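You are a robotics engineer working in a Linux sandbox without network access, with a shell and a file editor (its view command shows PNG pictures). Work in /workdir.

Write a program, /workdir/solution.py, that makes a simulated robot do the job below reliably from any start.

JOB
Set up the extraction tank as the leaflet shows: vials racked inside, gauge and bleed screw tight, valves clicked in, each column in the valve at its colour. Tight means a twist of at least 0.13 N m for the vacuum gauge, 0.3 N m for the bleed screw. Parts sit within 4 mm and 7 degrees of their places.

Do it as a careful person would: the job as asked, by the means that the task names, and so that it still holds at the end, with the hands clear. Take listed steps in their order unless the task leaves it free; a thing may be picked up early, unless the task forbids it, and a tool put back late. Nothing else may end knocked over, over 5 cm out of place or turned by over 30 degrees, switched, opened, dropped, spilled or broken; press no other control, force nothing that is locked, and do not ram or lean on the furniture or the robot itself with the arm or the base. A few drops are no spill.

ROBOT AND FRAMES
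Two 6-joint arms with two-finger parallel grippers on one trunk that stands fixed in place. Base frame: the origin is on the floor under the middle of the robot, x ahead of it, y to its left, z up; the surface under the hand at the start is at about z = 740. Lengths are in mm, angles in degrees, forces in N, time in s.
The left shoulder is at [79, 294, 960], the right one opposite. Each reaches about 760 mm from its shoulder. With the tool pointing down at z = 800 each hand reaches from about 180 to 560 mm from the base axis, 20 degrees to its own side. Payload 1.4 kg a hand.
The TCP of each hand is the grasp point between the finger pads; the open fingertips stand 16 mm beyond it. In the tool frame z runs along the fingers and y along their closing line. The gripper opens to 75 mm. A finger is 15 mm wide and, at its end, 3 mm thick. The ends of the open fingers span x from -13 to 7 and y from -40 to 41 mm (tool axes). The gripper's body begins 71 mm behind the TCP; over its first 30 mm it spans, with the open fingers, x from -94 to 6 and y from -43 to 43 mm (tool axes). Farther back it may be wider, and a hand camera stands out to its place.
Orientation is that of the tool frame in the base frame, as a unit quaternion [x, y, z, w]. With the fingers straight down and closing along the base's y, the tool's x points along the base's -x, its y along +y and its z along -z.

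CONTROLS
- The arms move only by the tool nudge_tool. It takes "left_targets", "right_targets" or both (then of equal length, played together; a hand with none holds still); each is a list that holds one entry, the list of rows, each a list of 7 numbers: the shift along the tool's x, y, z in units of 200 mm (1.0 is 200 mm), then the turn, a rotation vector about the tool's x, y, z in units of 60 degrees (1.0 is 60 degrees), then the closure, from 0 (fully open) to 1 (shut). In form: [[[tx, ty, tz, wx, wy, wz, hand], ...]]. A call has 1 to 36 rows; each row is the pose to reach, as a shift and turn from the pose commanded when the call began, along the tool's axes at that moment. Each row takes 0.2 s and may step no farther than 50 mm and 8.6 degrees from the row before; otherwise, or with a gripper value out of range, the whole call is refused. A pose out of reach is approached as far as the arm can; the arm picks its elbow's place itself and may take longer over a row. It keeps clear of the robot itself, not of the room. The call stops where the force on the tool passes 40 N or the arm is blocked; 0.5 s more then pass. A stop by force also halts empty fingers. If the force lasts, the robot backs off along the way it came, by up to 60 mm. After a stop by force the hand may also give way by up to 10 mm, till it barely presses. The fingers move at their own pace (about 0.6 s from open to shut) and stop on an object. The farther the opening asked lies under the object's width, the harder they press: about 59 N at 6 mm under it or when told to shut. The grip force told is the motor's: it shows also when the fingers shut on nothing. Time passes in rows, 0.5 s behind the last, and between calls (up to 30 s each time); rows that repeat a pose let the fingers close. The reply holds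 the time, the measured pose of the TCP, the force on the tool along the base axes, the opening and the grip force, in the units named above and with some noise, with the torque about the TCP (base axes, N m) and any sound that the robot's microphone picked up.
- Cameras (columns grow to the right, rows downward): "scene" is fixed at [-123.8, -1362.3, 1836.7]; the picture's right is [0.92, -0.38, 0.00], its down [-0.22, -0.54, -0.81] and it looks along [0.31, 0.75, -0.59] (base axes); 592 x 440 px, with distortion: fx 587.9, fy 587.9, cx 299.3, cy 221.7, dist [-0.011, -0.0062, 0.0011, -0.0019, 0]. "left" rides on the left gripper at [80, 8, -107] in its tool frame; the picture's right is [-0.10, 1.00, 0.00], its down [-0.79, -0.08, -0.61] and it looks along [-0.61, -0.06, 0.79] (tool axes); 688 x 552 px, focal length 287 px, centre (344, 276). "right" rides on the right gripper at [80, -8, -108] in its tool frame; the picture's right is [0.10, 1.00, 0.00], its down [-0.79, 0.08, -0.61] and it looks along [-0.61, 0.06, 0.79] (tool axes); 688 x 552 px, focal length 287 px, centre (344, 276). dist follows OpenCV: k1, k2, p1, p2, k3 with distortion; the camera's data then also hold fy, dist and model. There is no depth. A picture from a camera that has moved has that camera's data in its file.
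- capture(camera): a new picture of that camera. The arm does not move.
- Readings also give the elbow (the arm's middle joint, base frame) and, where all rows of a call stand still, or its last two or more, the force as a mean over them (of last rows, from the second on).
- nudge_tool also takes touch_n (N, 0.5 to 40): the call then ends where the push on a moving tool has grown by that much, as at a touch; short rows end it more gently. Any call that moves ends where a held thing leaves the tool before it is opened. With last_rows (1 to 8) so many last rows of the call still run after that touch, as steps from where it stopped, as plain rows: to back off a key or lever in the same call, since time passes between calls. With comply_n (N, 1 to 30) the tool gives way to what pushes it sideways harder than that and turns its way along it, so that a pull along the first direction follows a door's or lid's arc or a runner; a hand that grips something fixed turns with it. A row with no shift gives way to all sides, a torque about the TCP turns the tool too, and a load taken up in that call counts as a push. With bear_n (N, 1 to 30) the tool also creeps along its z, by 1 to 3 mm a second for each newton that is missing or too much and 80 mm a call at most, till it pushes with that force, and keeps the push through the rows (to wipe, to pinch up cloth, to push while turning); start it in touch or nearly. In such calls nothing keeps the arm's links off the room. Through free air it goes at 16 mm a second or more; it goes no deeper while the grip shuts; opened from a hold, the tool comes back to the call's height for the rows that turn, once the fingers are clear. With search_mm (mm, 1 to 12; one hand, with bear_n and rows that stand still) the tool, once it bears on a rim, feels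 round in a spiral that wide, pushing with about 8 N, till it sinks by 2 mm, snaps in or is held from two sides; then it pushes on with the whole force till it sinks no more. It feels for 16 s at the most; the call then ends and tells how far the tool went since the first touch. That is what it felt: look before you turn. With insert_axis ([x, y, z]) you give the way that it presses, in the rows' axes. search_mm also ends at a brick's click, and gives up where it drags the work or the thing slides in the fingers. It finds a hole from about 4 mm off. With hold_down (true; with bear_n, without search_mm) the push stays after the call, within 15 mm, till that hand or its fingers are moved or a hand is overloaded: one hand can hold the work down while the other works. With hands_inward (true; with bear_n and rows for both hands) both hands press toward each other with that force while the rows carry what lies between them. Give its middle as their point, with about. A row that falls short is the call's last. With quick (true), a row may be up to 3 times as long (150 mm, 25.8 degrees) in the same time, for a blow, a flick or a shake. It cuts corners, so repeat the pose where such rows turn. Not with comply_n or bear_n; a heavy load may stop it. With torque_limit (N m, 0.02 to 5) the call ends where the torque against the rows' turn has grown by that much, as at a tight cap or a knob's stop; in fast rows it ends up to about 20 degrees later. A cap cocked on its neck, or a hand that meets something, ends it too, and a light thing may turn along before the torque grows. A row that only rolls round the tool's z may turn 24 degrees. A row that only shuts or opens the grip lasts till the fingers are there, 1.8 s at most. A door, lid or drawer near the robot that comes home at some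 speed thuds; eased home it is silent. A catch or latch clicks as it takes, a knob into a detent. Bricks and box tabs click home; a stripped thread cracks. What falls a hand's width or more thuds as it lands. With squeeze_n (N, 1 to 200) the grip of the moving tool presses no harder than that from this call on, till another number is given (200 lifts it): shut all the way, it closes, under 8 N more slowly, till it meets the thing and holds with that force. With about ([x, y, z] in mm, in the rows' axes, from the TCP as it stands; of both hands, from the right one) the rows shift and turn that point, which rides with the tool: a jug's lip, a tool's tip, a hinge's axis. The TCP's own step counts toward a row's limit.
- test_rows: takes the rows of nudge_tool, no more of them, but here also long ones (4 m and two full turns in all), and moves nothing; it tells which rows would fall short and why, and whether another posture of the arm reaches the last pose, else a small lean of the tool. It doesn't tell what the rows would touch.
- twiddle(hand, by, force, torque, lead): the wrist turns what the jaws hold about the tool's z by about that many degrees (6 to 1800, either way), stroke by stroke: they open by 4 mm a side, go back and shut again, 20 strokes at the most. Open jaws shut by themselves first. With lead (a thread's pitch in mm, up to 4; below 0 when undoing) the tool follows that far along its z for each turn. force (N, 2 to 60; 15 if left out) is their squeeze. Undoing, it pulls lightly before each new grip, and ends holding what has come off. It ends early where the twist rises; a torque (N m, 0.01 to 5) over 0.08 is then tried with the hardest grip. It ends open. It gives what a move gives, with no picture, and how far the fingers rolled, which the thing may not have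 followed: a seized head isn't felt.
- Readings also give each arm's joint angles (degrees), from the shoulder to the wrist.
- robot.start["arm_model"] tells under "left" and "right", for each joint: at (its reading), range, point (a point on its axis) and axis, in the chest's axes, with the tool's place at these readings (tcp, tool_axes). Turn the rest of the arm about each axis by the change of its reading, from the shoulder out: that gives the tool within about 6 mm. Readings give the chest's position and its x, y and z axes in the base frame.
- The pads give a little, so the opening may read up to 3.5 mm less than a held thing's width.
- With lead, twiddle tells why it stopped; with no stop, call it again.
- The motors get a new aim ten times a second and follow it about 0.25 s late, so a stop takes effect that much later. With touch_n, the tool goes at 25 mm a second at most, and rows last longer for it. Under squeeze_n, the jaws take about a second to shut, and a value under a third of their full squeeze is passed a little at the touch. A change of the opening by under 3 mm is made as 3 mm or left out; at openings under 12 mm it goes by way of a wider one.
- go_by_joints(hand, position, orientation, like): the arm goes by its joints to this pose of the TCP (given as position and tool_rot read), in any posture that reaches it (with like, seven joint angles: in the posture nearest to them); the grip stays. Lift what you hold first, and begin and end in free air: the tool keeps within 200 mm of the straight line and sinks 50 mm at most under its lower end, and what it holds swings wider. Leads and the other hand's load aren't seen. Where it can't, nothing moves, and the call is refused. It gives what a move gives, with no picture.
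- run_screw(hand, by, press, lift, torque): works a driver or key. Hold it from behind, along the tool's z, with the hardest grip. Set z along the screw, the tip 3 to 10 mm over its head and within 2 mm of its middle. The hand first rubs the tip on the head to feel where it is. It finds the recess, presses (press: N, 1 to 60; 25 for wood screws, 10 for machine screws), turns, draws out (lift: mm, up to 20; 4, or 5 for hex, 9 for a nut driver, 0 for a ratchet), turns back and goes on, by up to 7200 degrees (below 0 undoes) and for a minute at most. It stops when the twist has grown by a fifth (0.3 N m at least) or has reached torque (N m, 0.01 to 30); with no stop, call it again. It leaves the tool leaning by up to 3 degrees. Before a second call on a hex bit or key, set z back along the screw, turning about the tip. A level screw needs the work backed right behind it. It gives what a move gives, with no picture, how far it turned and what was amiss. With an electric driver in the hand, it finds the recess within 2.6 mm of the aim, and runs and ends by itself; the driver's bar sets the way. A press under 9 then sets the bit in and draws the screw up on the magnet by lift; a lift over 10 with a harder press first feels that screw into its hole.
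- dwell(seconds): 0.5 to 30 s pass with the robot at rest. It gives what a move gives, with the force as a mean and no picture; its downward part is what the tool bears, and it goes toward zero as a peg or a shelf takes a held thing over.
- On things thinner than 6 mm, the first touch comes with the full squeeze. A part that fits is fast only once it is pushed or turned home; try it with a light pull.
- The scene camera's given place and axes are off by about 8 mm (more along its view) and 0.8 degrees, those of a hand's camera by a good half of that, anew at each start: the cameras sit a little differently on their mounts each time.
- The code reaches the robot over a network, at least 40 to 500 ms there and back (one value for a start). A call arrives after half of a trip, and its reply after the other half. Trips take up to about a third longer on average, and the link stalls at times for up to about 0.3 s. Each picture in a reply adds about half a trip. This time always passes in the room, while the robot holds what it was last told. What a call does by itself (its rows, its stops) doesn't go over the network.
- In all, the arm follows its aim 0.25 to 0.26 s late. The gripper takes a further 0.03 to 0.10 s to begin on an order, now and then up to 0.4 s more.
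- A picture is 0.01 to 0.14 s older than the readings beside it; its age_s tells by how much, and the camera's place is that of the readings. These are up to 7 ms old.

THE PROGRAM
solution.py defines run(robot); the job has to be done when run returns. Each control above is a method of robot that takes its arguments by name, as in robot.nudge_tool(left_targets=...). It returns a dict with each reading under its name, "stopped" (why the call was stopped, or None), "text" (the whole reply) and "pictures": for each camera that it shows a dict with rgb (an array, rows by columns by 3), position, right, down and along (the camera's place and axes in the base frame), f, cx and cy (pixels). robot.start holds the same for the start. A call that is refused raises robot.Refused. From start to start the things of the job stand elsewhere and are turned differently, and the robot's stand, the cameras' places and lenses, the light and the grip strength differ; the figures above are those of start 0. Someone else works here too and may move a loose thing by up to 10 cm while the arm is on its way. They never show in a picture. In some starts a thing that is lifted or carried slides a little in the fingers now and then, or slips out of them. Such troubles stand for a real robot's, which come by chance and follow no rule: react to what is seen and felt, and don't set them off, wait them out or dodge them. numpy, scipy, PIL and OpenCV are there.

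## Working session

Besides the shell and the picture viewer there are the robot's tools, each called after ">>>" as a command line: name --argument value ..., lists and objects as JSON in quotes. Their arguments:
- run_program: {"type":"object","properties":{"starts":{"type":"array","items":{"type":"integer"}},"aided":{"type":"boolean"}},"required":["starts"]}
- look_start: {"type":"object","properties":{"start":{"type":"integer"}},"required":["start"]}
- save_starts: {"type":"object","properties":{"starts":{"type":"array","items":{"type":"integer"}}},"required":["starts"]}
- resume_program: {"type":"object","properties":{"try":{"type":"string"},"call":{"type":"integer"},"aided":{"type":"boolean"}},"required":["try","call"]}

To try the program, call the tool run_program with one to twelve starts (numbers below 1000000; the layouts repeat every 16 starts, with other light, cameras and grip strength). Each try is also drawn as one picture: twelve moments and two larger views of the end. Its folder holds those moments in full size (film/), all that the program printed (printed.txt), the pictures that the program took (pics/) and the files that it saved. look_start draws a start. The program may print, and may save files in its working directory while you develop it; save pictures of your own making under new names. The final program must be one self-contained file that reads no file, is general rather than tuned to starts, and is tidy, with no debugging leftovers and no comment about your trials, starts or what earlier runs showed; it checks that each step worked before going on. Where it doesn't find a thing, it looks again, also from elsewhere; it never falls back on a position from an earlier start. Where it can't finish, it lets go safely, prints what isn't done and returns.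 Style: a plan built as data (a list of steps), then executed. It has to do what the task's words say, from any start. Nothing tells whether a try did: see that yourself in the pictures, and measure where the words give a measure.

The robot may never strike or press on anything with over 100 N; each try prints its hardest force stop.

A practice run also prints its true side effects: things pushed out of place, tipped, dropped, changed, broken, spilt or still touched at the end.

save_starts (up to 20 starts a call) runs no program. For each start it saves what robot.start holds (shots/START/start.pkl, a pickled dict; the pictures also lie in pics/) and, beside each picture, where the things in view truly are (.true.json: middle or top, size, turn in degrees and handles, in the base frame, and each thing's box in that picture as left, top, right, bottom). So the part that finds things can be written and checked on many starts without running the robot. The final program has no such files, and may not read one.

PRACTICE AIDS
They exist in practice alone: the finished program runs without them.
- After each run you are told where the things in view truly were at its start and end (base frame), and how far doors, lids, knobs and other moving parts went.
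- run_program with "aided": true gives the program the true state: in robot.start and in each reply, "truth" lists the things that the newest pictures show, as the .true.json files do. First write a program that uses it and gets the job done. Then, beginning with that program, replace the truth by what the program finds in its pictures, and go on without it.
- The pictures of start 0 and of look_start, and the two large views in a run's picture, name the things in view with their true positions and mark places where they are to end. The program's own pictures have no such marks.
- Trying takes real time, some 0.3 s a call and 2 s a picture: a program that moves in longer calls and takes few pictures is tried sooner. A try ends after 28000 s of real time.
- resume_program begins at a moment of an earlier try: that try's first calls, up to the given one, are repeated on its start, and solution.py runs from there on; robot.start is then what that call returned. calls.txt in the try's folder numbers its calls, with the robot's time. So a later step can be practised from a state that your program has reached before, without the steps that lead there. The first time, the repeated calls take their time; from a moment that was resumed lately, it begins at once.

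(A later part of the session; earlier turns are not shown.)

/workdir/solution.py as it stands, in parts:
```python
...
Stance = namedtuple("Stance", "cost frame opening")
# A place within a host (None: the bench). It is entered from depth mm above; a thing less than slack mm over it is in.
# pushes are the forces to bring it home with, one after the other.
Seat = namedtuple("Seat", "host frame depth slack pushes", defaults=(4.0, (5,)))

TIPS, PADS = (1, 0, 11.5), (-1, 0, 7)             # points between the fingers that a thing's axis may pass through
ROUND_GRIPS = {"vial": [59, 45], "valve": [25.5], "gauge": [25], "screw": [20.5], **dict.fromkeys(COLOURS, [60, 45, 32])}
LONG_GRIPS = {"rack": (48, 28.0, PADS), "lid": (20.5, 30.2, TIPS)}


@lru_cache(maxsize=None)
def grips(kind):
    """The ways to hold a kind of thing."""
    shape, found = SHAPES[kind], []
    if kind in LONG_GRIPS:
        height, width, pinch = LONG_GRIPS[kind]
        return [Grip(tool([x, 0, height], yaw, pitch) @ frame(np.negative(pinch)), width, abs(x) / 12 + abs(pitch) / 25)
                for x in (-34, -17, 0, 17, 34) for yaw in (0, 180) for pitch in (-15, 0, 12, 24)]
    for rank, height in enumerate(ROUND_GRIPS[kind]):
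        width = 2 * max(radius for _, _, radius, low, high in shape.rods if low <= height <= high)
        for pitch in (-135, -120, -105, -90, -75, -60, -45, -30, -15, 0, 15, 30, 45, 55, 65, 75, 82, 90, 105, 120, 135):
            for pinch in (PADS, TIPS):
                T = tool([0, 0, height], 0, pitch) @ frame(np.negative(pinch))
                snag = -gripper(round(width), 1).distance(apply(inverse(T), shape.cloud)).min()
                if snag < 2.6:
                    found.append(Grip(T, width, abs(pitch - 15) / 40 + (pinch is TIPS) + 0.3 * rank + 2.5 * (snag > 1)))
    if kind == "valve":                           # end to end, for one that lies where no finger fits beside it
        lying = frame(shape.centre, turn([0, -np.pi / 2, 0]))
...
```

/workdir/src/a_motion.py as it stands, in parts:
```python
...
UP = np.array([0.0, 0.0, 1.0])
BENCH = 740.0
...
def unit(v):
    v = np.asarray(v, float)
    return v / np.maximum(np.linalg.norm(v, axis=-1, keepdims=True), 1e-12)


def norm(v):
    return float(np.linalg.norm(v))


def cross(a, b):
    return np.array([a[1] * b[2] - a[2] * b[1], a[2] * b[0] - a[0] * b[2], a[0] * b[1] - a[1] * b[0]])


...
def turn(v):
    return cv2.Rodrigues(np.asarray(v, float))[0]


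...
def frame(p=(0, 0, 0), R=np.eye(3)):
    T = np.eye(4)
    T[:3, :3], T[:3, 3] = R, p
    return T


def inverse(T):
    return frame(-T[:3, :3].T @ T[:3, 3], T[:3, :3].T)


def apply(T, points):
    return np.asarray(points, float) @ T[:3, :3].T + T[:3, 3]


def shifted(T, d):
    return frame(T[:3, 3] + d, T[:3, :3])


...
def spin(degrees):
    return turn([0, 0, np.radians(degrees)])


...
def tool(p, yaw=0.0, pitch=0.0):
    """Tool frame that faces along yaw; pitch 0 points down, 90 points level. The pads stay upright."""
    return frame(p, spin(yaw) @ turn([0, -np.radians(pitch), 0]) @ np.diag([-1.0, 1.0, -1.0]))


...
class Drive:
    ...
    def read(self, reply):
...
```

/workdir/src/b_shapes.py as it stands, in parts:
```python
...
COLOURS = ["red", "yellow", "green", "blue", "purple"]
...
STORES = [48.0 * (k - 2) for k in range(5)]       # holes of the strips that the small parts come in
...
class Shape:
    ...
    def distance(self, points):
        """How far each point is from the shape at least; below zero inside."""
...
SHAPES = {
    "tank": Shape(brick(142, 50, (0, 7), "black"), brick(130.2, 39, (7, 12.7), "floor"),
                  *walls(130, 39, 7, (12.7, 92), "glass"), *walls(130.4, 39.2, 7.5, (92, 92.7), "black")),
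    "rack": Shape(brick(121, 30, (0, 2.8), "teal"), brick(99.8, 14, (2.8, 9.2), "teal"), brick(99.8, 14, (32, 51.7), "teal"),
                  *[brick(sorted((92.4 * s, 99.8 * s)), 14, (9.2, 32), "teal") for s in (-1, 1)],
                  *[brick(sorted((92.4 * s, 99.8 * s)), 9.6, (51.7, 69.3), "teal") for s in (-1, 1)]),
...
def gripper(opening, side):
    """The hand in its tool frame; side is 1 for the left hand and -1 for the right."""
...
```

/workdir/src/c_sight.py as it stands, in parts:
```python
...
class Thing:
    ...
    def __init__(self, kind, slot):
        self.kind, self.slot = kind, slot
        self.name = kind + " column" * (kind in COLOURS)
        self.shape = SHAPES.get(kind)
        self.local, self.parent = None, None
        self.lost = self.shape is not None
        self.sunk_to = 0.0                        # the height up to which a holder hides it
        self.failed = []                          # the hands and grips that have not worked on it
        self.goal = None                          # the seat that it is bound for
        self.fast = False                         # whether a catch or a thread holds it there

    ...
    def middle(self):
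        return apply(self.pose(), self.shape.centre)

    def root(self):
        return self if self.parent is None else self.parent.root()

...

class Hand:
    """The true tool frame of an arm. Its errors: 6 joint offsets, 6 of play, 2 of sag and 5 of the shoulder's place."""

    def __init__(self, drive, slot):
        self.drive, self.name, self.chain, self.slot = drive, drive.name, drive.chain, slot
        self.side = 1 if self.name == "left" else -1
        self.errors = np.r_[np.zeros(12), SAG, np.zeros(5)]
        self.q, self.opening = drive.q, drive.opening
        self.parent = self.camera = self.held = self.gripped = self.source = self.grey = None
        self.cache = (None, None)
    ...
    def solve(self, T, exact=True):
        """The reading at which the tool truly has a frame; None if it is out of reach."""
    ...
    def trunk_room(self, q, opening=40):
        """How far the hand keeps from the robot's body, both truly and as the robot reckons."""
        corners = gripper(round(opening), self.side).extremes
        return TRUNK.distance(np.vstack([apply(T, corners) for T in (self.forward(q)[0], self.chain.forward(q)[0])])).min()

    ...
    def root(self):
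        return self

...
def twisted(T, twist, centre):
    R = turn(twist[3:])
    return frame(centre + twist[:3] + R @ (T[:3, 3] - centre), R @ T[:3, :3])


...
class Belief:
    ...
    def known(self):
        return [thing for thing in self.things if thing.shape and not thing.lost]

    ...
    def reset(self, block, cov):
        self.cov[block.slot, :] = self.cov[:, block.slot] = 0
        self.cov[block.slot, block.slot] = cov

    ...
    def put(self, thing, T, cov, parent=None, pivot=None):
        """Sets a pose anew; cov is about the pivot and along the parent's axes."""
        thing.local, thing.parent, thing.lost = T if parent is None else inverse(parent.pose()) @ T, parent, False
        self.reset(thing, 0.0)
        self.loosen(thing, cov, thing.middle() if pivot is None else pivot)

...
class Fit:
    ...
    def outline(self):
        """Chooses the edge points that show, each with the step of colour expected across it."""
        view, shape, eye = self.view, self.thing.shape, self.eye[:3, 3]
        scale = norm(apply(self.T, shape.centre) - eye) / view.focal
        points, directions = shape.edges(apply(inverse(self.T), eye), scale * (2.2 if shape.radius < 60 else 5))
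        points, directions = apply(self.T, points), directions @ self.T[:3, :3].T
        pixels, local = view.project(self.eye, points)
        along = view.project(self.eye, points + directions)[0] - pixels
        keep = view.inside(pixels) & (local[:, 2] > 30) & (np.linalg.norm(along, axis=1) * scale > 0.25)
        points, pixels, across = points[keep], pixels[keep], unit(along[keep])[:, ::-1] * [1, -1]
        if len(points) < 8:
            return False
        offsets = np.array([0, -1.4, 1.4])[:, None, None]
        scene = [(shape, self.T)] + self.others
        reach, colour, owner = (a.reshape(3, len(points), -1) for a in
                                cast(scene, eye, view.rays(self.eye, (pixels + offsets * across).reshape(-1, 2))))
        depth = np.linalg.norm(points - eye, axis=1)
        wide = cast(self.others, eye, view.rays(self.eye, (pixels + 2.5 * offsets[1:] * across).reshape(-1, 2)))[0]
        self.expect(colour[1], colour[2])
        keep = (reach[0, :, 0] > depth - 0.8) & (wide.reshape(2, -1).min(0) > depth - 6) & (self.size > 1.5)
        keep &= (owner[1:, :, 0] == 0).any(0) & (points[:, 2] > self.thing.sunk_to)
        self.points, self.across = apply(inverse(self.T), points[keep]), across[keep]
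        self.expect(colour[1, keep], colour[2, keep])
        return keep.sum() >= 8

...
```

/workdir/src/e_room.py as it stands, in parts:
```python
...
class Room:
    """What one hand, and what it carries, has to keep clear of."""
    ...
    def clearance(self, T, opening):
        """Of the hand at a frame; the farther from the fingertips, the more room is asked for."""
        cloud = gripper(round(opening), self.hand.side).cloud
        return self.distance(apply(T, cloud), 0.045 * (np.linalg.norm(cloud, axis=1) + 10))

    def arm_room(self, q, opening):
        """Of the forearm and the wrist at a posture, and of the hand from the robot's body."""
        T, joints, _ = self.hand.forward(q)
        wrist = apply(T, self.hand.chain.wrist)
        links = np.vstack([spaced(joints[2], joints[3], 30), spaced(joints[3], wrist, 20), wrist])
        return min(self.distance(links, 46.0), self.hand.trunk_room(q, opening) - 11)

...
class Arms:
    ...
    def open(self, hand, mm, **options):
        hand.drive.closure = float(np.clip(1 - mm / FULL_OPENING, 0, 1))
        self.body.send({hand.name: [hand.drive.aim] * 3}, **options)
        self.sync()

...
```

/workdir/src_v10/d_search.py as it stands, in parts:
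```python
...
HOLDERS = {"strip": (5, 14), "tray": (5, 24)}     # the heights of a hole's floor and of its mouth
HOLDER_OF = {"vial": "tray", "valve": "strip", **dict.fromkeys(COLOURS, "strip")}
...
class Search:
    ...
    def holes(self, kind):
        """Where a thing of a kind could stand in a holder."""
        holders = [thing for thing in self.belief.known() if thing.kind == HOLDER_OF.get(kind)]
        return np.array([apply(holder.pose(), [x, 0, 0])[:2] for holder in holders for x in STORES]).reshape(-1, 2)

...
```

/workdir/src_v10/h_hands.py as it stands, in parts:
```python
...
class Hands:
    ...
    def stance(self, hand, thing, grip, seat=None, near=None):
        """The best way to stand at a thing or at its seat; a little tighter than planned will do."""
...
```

```bash
cd /workdir && python - <<'EOF'
import re
p='src/c_sight.py'; s=open(p).read()
s=s.replace('''        keep &= (owner[1:, :, 0] == 0).any(0) & (points[:, 2] > self.thing.sunk_to)
''','''        keep &= (owner[1:, :, 0] == 0).any(0) & ((points[:, 2] > self.thing.sunk_to) | self.thing.big)
''')
s=s.replace('''        self.lost = self.shape is not None
        self.sunk_to = 0.0                        # the height up to which a holder hides it
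''','''        self.big = self.shape is not None and self.shape.radius > 60
        self.lost = self.shape is not None
        self.misses = 0                           # how many pictures in a row have failed to show it
        self.sunk_to = 0.0                        # the height up to which it is in a holder
''')
s=s.replace('''scale * (2.2 if shape.radius < 60 else 5))''','''scale * (5 if self.thing.big else 2.2))''')
s=s.replace('''        self.reset(thing, 0.0)
        self.loosen''','''        thing.misses = 0
        self.reset(thing, 0.0)
        self.loosen''')
s=s.replace('''class Hand:
    """The true tool''','''# A place within a host (None: the bench). It is entered from depth mm above; a thing less than slack mm over it is in.
# Its lock is what makes a thing fast there, if anything does: "snap" or "thread".
Seat = namedtuple("Seat", "host frame depth slack lock", defaults=(4.0, None))


def seat_frame(seat):
    return seat.frame if seat.host is None else seat.host.pose() @ seat.frame


def offset_from(thing, seat):
    """How far a thing is beside and above its seat, and by how many degrees it leans; a long one, at its worse end."""
    T = inverse(seat_frame(seat)) @ thing.pose()
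    feet = np.outer([-1, 1], [thing.shape.half[0] * thing.big, 0, 0])
    errors = apply(T, feet) - feet
    return np.linalg.norm(errors[:, :2], axis=1).max(), errors[:, 2].max(), np.degrees(np.arccos(np.clip(T[2, 2], -1, 1)))


def is_in(thing, seat):
    beside, above, lean = offset_from(thing, seat)
    if seat.host is None:
        return beside < 18 and above < 8 and lean < 30
    return beside < 3.5 + 2 * thing.big and -5 < above < seat.slack and lean < 12


class Hand:
    """The true tool''')
open(p,'w').write(s)
EOF
cat > src/g_grips.py <<'EOF'

# ---------------------------------------------------------------- choosing grips

Grip = namedtuple("Grip", "frame width cost")     # the tool's frame within the thing's
Stance = namedtuple("Stance", "cost frame opening")

HOVER = 14.0                                      # how far over its seat's mouth a thing is held for a last look
TIPS, PADS = (1, 0, 11.5), (-1, 0, 7)             # points between the fingers that a thing's axis may pass through
ROUND_GRIPS = {"vial": [59, 45], "valve": [25.5], "gauge": [25], "screw": [20.5], **dict.fromkeys(COLOURS, [60, 45, 32])}
LONG_GRIPS = {"rack": (48, 28.0, PADS), "lid": (20.5, 30.2, TIPS)}


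@lru_cache(maxsize=None)
def grips(kind):
    """The ways to hold a kind of thing."""
    shape, found = SHAPES[kind], []
    if kind in LONG_GRIPS:
        height, width, pinch = LONG_GRIPS[kind]
        return [Grip(tool([x, 0, height], yaw, pitch) @ frame(np.negative(pinch)), width, abs(x) / 12 + abs(pitch) / 25)
                for x in (-34, -17, 0, 17, 34) for yaw in (0, 180) for pitch in (-15, 0, 12, 24)]
    for rank, height in enumerate(ROUND_GRIPS[kind]):
        width = 2 * max(radius for _, _, radius, low, high in shape.rods if low <= height <= high)
        for pitch in (-135, -120, -105, -90, -75, -60, -45, -30, -15, 0, 15, 30, 45, 55, 65, 75, 82, 90, 105, 120, 135):
            for pinch in (PADS, TIPS):
                T = tool([0, 0, height], 0, pitch) @ frame(np.negative(pinch))
                snag = -gripper(round(width), 1).distance(apply(inverse(T), shape.cloud)).min()
                if snag < 2.6:
                    found.append(Grip(T, width, abs(pitch - 15) / 70 + (pinch is TIPS) + 0.3 * rank + 2.5 * (snag > 1)))
    if kind == "valve":                           # end to end, for one that lies where no finger fits beside it
        lying = frame(shape.centre, turn([0, -np.pi / 2, 0]))
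        found += [Grip(lying @ tool([0, 0, 0], yaw, pitch) @ frame(np.negative(TIPS)), 2 * shape.half[2], 3 + abs(pitch) / 40)
                  for yaw in (-90, 90) for pitch in (-30, -15, 0, 15, 30, 45)]
    return found


def tilt_of(T):
    """By how many degrees a tool frame is off pointing straight down."""
    return np.degrees(np.arccos(np.clip(-T[2, 2], -1, 1)))


def lift_of(thing):
    return max(0.0, thing.sunk_to - thing.pose()[2, 3]) + 28


def alike(thing, T):
    """Frames in which a thing would look the same as in a given one."""
    if thing.big:
        return [T]
    axis, height = T[:3, 2], ROUND_GRIPS[thing.kind][0]
    if abs(axis[2]) > 0.985:
        R = np.diag([1.0, np.sign(axis[2]), np.sign(axis[2])])
        return [frame(T[:3, 3] + height * (axis - R[:, 2]), spin(angle) @ R) for angle in range(0, 360, 15)]
    level = unit(cross(UP, axis))
    R = np.c_[cross(level, axis), level, axis]
    return [frame(T[:3, 3], R @ spin(angle)) for angle in (0, 180, 15, -15, 165, 195)]


# Ways to straddle a thing: cost, room at each finger, a shift across and along it, a turn and a lean.
STRADDLES = [(0, 7, 0, 0, 0, 0), (1.2, 4.5, 0, 0, 0, 0), (2.2, 2.5, 0, 0, 0, 0)]
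SKEW_STRADDLES = sorted(STRADDLES + [(2.4 + 0.5 * abs(across) + 0.2 * abs(along) + 0.05 * abs(degrees), 4, across, along, degrees, 0)
                                     for across in (0, -2, 2, -4.5, 4.5, -7, 7) for along in (0, -4, 4) for degrees in (0, -20, 20)])
LEANING_STRADDLES = STRADDLES + [(2.4 + 0.3 * abs(lean), 6, 0, 0, 0, lean) for lean in (-7, 7, -12, 12, -17, 17)]


class Stances:
    """Rates how a hand can come straight down to take up, or to put down, a thing that has a frame."""

    def __init__(self, room, thing, T, rise, taking, tight=0.0):
        self.room, self.hand, self.frames, self.rise = room, room.hand, alike(thing, T), rise
        self.tight = tight                        # the least clearance that will do
        self.care = 1 if taking else 2
        self.widest = 0 if thing.big else 2 * thing.shape.rods[:, 2].max()
        self.straddles = STRADDLES
        if taking and (thing.big or abs(T[2, 2]) < 0.3):
            self.straddles = LEANING_STRADDLES if thing.big else SKEW_STRADDLES
        self.reached, self.rated = {}, {}

    def awkwardness(self, T, q, leeway):
        tilt, bend = tilt_of(T), abs(np.degrees(q[4]) - 90)
        return (self.care * (max(0, tilt - 30) / 25 + max(0, tilt - 56) / 6) + 6 * abs(T[2, 1])
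                + max(0, 14 - leeway) / 5 + bend / 100 + max(0, bend - 38) ** 2 / 200 + 0.25 * abs(q[5]))

    def reachable(self, grip, near=None):
        """The tool frames in reach for a grip, each with what its posture costs."""
        if id(grip) not in self.reached:
            options = []
            for T in (T @ grip.frame for T in self.frames):
                low = self.hand.solve(T, False) if T[2, 2] < 0.1 else None
                high = None if low is None else self.hand.solve(shifted(T, self.rise * UP), False)
                leeway = 0 if high is None else min(self.hand.leeway(low), self.hand.leeway(high))
                if leeway > 1:
                    options.append((self.awkwardness(T, low, leeway) + (0 if near is None else 2 * np.abs(high - near).max()), T))
            self.reached[id(grip)] = sorted(options, key=lambda option: option[0])
        return self.reached[id(grip)]

    def bound(self, grip):
        return self.reachable(grip)[0][0] if self.reachable(grip) else np.inf

    def best(self, grip, near=None):
        if id(grip) not in self.rated:
            best = Stance(np.inf, None, None)
            for (cost, T), (extra, slack, across, along, degrees, lean) in product(self.reachable(grip, near), self.straddles):
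                if cost + extra < best.cost:
                    opening, least = max(grip.width, self.widest - 1) + 2 * slack, 5.0
                    ahead = cross(UP, T[:3, 1])
                    S = twisted(T, np.r_[across * T[:3, 1] + along * ahead, np.radians(degrees * UP + lean * ahead)], apply(T, TIPS))
                    for z in (0, 10, 22, 36, self.rise):
                        if least > self.tight and z <= self.rise and cost + extra + 0.6 * (5 - least) < best.cost:
                            least = min(least, self.room.clearance(shifted(S, z * UP), opening))
                    total = cost + extra + 0.6 * (5 - least)
                    q = self.hand.solve(S) if least > self.tight and total < best.cost else None
                    if q is not None and self.room.arm_room(q, opening) > 2 * self.tight:
                        total += max(0, 30 - self.hand.trunk_room(q, opening)) / 7
                        best = min(best, Stance(total, S, opening), key=lambda stance: stance.cost)
            self.rated[id(grip)] = best
        return self.rated[id(grip)]


def cheapest(options, limit):
    """Of some (grip, stances at one end, stances at the other, surcharge), the one that costs least, with its cost."""
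    best = limit, None
    bounds = [grip.cost + start.bound(grip) + end.bound(grip) + extra for grip, start, end, extra in options]
    for k in np.argsort(bounds):
        grip, *ends, _ = options[k]
        cost = bounds[k]
        for end in ends:
            if cost < best[0]:
                cost += end.best(grip).cost - end.bound(grip)
        if cost < best[0]:
            best = cost, options[k]
    return best


def nowhere(places):
    return np.zeros(len(places), bool)


class Planner:
    """Chooses the hand and the grip for a transfer, and a stop on the way where one grip won't do."""

    def __init__(self, belief, thing, tight=0.0):
        self.belief, self.thing, self.tight = belief, thing, tight
        self.rooms = [Room(belief, hand, [thing], alone=True) for hand in belief.hands.values()]
        self.others = [other for other in belief.known() if other is not thing and other.root() not in belief.hands.values()]
        self.source = [Stances(room, thing, thing.pose(), lift_of(thing), True, tight) for room in self.rooms]

    def at(self, seat):
        return [Stances(room, self.thing, seat_frame(seat), seat.depth + HOVER, False, self.tight) for room in self.rooms]

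    def transfer(self, start, end, limit=np.inf):
        failed = self.thing.failed
        return cheapest([(grip, a, b, 3 * failed.count((a.hand.name, id(grip)))) for a, b in zip(start, end)
                         for grip in grips(self.thing.kind)], limit)

    def open_spots(self, keep_off):
        """Handy places on the bench with room around them."""
        (front, right), (back, left) = self.belief.area
        spots = np.array([[x, y, BENCH + 7] for x in np.arange(front + 22, back - 20, 12) for y in np.arange(right + 15, left - 10, 12)])
        free = np.min([other.shape.distance(apply(inverse(other.pose()), spots)) for other in self.others], 0)
        reach = np.min([np.linalg.norm(spots[:, :2] - room.hand.chain.points[0, :2], axis=1) for room in self.rooms], 0)
        merit = (np.minimum(free, 70) + 0.4 * np.minimum(spots[:, 0] - front, 60) - 0.15 * np.abs(reach - 330)
                 - 0.05 * np.linalg.norm(spots - self.thing.middle(), axis=1))
        merit[(free < 26) | keep_off(spots[:, :2])] = -np.inf
        for _ in range(8):
            if np.isfinite(merit.max()):
                spot = spots[merit.argmax()]
                merit[np.linalg.norm(spots - spot, axis=1) < 110] = -np.inf
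                yield spot

    def stops(self, keep_off):
        """Places to put the thing down, each with a surcharge: on the bench, and in empty holes."""
        thing, seats = self.thing, []
        stands = thing.kind in ("gauge", "screw") and thing.pose()[2, 2] > -0.7
        for spot, pose in product(self.open_spots(keep_off), [(0, 0)] if stands else [(yaw, 90) for yaw in range(0, 360, 45)]):
            R = Rotation.from_euler("ZY", pose, degrees=True).as_matrix()
            place = np.r_[(spot - R @ thing.shape.centre)[:2], BENCH - (thing.shape.extremes @ R[2]).min()]
            seats.append((2.0 * (thing.kind == "vial") + norm(place - thing.middle()) / 150, Seat(None, frame(place, R), 10)))
        for holder in (other for other in self.others if other.kind == HOLDER_OF.get(thing.kind)):
            floor, mouth = HOLDERS[holder.kind]
            for x in STORES:
                top = apply(holder.pose(), [[x, 0, mouth + 10]])
                if all(other.shape.distance(apply(inverse(other.pose()), top))[0] > 12
                       for other in self.others + [thing] if other is not holder):
                    seats.append((2.0, Seat(holder, frame([x, 0, floor]), mouth - floor)))
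        return sorted(seats, key=lambda pair: pair[0])

    def plan(self, seat, keep_off=nowhere, aside=False):
        """The cost, the hand, the grip and the seat of the next transfer, if there is one; with aside, of one to a stop."""
        goal = self.at(seat)
        best, choice = (np.inf, None) if aside else self.transfer(self.source, goal)
        first = seat
        if best > 11 and not self.thing.big:
            best -= 4
            for extra, stop in self.stops(keep_off):
                between = self.at(stop)
                cost, leg = self.transfer(self.source, between, best - extra)
                if leg:
                    onward, second = self.transfer(between, goal, best - extra - cost)
                    onward = onward if second else 40
                    if extra + cost + onward < best:
                        best, choice, first = extra + cost + onward, leg, stop
        return choice and (best, choice[1].hand, choice[0], first)
EOF
```

```text
(no output)
```

```bash
cd /workdir && for r in runs/010_start* runs/011_start{2,3,4,13}; do echo "== $r"; awk '/STEP .*screw.*screw|STEP .*screw_test., .screw/{f=1} /STEP .*(click|probe|gauge)/{f=0} f' $r/log.txt | grep -E "plan|peck|RELOC|PRINT|FAILED|TELL (held|released)" | head -7 | cut -c1-175; done
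```

```text
== runs/010_start0
 415   696  plan screw [ 497.6 -403.9  752.2] axis [-0.  0.  1.] right a15 w26 [ 0.   0.  20.5] cost 0.1  0.4s
 428   716   peck False [ 0.5  0.2 10.4] lean 0.5
 435   723   peck True [-1.3 -0.3  5.2] lean 1.0
== runs/010_start1
 498   888  plan screw [ 469.2 -527.3  752.4] axis [-0.  0.  1.] right a15 w26 [ 0.   0.  20.5] cost 0.2  0.4s
 515   916   peck False [-0.2 -0.5 10.8] lean 0.5
 522   924   peck False [ 0.1  0.3 12.5] lean 0.4
 529   932   peck False [ 0.3 -0.6 11. ] lean 0.4
 539   946   peck True [-3.1  1.3  2. ] lean 1.0
== runs/010_start10
 389   783  plan screw [ 504.6 -450.1  752.5] axis [-0.  0.  1.] right a15 w26 [ 0.   0.  20.5] cost 0.1  0.4s
 404   813   peck True [-0.2  1.9  7.1] lean 0.8
== runs/010_start11
 382   739  plan screw [ 559.5 -397.1  752.1] axis [-0.  0.  1.] right a15 w26 [ 0.   0.  20.5] cost 0.1  0.4s
 403   774   peck True [2.3 1.1 6.8] lean 0.8
 464   923 PRINT Trying again, since the screw is nowhere to be seen.
 522  1080 FAILED the screw is nowhere to be seen
 522  1080 PRINT FAILED ('screw_on', 'screw', 111.6, 0.45) the screw is nowhere to be seen
== runs/010_start12
 294   542  plan screw [ 463.6 -399.7  752.3] axis [-0.  0.  1.] right a15 w26 [ 0.   0.  20.5] cost 0.1  0.4s
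 308   564   peck True [-0.7  1.6  7.5] lean 0.6
== runs/010_start13
 257   443  plan screw [ 496.1 -452.6  752.4] axis [-0.  0.  1.] right a15 w26 [ 0.   0.  20.5] cost 0.1  0.4s
 270   463   peck True [0.4 0.7 8.7] lean 0.4
 274   467  plan screw [ 402.  -267.5  879.7] axis [-0. -0.  1.] right a15 w26 [ 0.   0.  20.5] cost 0.1  0.4s
 290   486   peck False [ 0.1  0.6 10.3] lean 0.5
 298   495   peck False [ 0.3 -0.3 12. ] lean 0.2
 306   504   peck False [ 0.2 -0.6 11. ] lean 0.1
 314   514   peck False [ 0.8  0.  10.5] lean 0.1
== runs/010_start14
 438   746  plan screw [ 499.2 -453.3  752.1] axis [-0.  0.  1.] right a15 w26 [ 0.   0.  20.5] cost 0.1  0.4s
 453   768   peck True [ 0.1 -0.8  6.4] lean 0.7
 512   902 PRINT Trying again, since the screw is nowhere to be seen.
 568  1044 FAILED the screw is nowhere to be seen
 568  1044 PRINT FAILED ('screw_on', 'screw', 111.6, 0.45) the screw is nowhere to be seen
== runs/010_start15
 427   748  plan screw [ 464.4 -400.3  752.3] axis [0. 0. 1.] right a15 w26 [ 0.   0.  20.5] cost 0.1  0.4s
 445   785   peck True [-0.9 -0.1  6.5] lean 0.8
== runs/010_start4
 370   728  plan screw [ 513.2 -522.9  752. ] axis [-0.  0.  1.] right a15 w26 [ 0.   0.  20.5] cost 0.1  0.4s
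 386   757   peck True [-0.1  0.4  8.2] lean 0.5
== runs/010_start5
 349   662  plan screw [ 612.3 -503.   752.2] axis [-0.  0.  1.] right a30 w26 [ 0.   0.  20.5] cost 0.4  0.4s
 368   692   peck True [-0.6  1.5  8.8] lean 0.8
== runs/010_start6
 282   562  plan screw [ 473.2 -401.8  751.9] axis [-0.  0.  1.] right a15 w26 [ 0.   0.  20.5] cost 0.1  0.4s
 297   589   peck True [-1.2  2.5  6.7] lean 0.6
== runs/010_start7
 610  1029  plan screw [ 615.6 -322.6  751.9] axis [-0.  0.  1.] right a30 w26 [ 0.   0.  20.5] cost 0.4  0.4s
 625  1057   peck False [2.2 1.  9.8] lean 0.9
 631  1064   peck True [-2.9  8.1  5.5] lean 2.2
 641  1080   RELOCATED screw [ 419.7 -172.1  875.2] -> [ 433.8 -167.9  869.6] axis [-0.  0.  1.]
 641  1080  plan screw [ 433.8 -167.9  869.6] axis [-0.  0.  1.] right a15 w26 [ 0.   0.  20.5] cost 0.1  0.4s
 655  1098   peck False [-0.9  0.8  9.9] lean 0.3
 663  1108   peck True [0.3 0.1 8.2] lean 0.6
== runs/011_start2
  46   116  plan screw [ 359.4 -266.4  752.4] axis [-0.  0.  1.] right a15 w26 [ 0.   0.  20.5] cost 0.1  0.5s
  62   148   peck True [-0.7  1.3  6.1] lean 0.5
  63   148   TELL held belief [111.2   2.3  32.3] true [([491.0, -129.0, 879.0], -15.0, 0)] [([487.0, -17.0, 848.0], -88.0, 0)]
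  67   154   TELL released belief [111.4   1.7  34.8] true [([491.0, -129.0, 879.0], -15.0, 0)] [([487.0, -17.0, 848.0], -88.0, 0)]
  67   154  plan screw [ 479.7 -127.1  878.1] axis [0. 0. 1.] right a15 w26 [ 0.   0.  20.5] cost 0.1  0.4s
  80   172   peck True [1.7 1.8 6.6] lean 1.1
  81   172   TELL held belief [111.4   2.2  32.4] true [([489.0, -132.0, 884.0], -16.0, 1)] [([487.0, -21.0, 852.0], -89.0, 1)]
== runs/011_start3
  78   216  plan screw [ 493.7 -205.4  751.6] axis [0. 0. 1.] right a0 w26 [ 0.   0.  20.5] cost 1.1  0.8s
  93   248   peck True [ 0.5 -0.6  6.9] lean 0.5
  94   248   TELL held belief [111.8  -0.4  33.3] true [([457.0, -132.0, 879.0], 145.0, 0)] [([468.0, -21.0, 848.0], -96.0, 0)]
  98   253   TELL released belief [111.7  -0.7  33.3] true [([457.0, -132.0, 879.0], 145.0, 0)] [([468.0, -21.0, 848.0], -96.0, 0)]
  98   253  plan screw [ 451.5 -135.5  876.3] axis [-0. -0.  1.] right a15 w26 [ 0.   0.  20.5] cost 0.1  0.4s
 113   273   peck True [ 0.8 -1.5  5.1] lean 1.3
 114   273   TELL held belief [116.8  -4.9  37.1] true [([450.0, -138.0, 885.0], 145.0, 0)] [([467.0, -23.0, 851.0], -96.0, 1)]
== runs/011_start4
  58   139  plan screw [ 510.9 -523.8  752.7] axis [0. 0. 1.] right a15 w26 [ 0.   0.  20.5] cost 0.1  0.4s
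  75   171   peck True [1.1 1.5 5.7] lean 0.6
  76   171   TELL held belief [111.8   2.2  32.5] true [([499.0, -328.0, 879.0], 164.0, 0)] [([502.0, -216.0, 848.0], -92.0, 0)]
  80   177   TELL released belief [111.7   0.6  31.9] true [([499.0, -328.0, 879.0], 164.0, 0)] [([502.0, -216.0, 848.0], -92.0, 0)]
== runs/011_start13
  48   115  plan screw [ 494.  -452.5  752.8] axis [-0.  0.  1.] right a15 w26 [ 0.   0.  20.5] cost 0.1  0.5s
  64   140   peck True [1.3 0.9 7.4] lean 0.5
  65   140   TELL held belief [112.    1.9  32.6] true [([473.0, -269.0, 879.0], -79.0, 0)] [([482.0, -157.0, 848.0], -95.0, 0)]
  69   145   TELL released belief [111.7   2.1  35.4] true [([473.0, -269.0, 879.0], -79.0, 0)] [([482.0, -157.0, 848.0], -95.0, 0)]
```

```bash
cd /workdir && for r in runs/010_start{0,1,4,5,6,7,11,12,13,14} runs/011_start{2,3,4,13}; do echo "== $r"; awk '/STEP .*screw.*screw|STEP .*screw_test., .screw/{f=1} /STEP .*(click|probe|gauge)/{f=0} f' $r/log.txt | grep swing | head -14 | awk '{printf "%s%s(%s) ", $4,$7,$13}'; echo; done
```

```text
== runs/010_start0
100:-0.02(38.5) -35:0.18(24.9) -35:0.19(24.9) -35:0.22(24.9) -35:0.21(24.9) -35:0.15(o) -35:0.21(24.9) 
== runs/010_start1
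115:-0.05(38.5) -36:0.21(24.8) -36:0.23(24.8) -36:0.28(o) -36:0.19(o) -36:0.13(o) -36:0.28(24.8) 
== runs/010_start4
100:-0.01(38.6) -35:0.20(25.1) -35:0.22(25.1) -35:0.21(o) -35:0.24(o) -35:0.25(25.1) -35:0.18(25.1) 
== runs/010_start5
110:-0.05(38.5) -36:0.24(o) -36:0.19(25.2) -36:0.22(25.2) -36:0.18(]) -36:0.15(24.8) -36:0.20(o) 215:-0.02(]) -36:0.13(25.2) -36:0.11(25.2) -36:0.23(24.8) -36:0.20(o) -36:0.17(25.2) -36:0.21(24.8) 
== runs/010_start6
100:-0.03(38.4) -35:0.24(24.8) -35:0.21(25.2) -35:0.18(24.8) -35:0.27(o) -35:0.24(o) -35:0.21(24.8) 
== runs/010_start7
110:-0.04(39.3) -35:0.26(25.1) -35:0.21(25.1) -35:0.21(o) -35:0.26(25.1) -35:0.20(25.1) -35:0.31(25.1) 210:-0.01(o) -35:0.13(o) -35:0.02(0.7) -35:0.00(o) -35:0.01(0.7) -35:0.01(0.7) -35:0.01(0.7) 
== runs/010_start11

== runs/010_start12
115:-0.02(o) -36:0.22(25.0) -36:0.28(25.0) -36:0.25(25.0) -36:0.26(o) -36:0.27(25.0) -36:0.19(25.0) 
== runs/010_start13
110:-0.01(38.8) -36:0.27(25.2) -36:0.22(25.2) -36:0.22(25.2) -36:0.24(25.2) -36:0.27(o) -36:0.23(25.2) 215:-0.01(40.1) -36:0.23(25.2) -36:0.22(25.2) -36:0.21(25.2) -36:0.16(25.2) -36:0.22(24.8) -36:0.19(24.8) 
== runs/010_start14

== runs/011_start2
115:-0.05(o) -40:0.20(o) -40:0.21(25.1) -40:0.27(o) -40:0.29(25.1) -40:0.21(25.1) 200:-0.04(39.9) -40:0.05(o) -40:0.05(0.0) -40:0.05(0.0) -40:0.05(0.0) -40:0.03(0.0) 
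== runs/011_start3

== runs/011_start4
105:-0.01(38.9) -40:0.28(24.6) -40:0.19(o) -40:0.26(o) -40:0.28(24.6) -40:0.20(24.6) 200:-0.09(39.7) -40:0.26(24.8) -40:0.27(24.8) -40:0.27(24.8) -40:0.27(24.8) -40:0.22(o) 200:0.01(39.7) -40:0.27(24.6) 
== runs/011_start13
110:-0.02(o) -40:0.19(25.2) -40:0.22(25.2) -40:0.25(25.2) -40:0.21(25.2) -40:0.18(o) 200:-0.04(40.1) -40:0.27(25.2) -40:0.22(o) -40:0.27(o) -40:0.29(o) -40:0.23(o) 200:-0.06(o) -40:0.22(24.8) 
```

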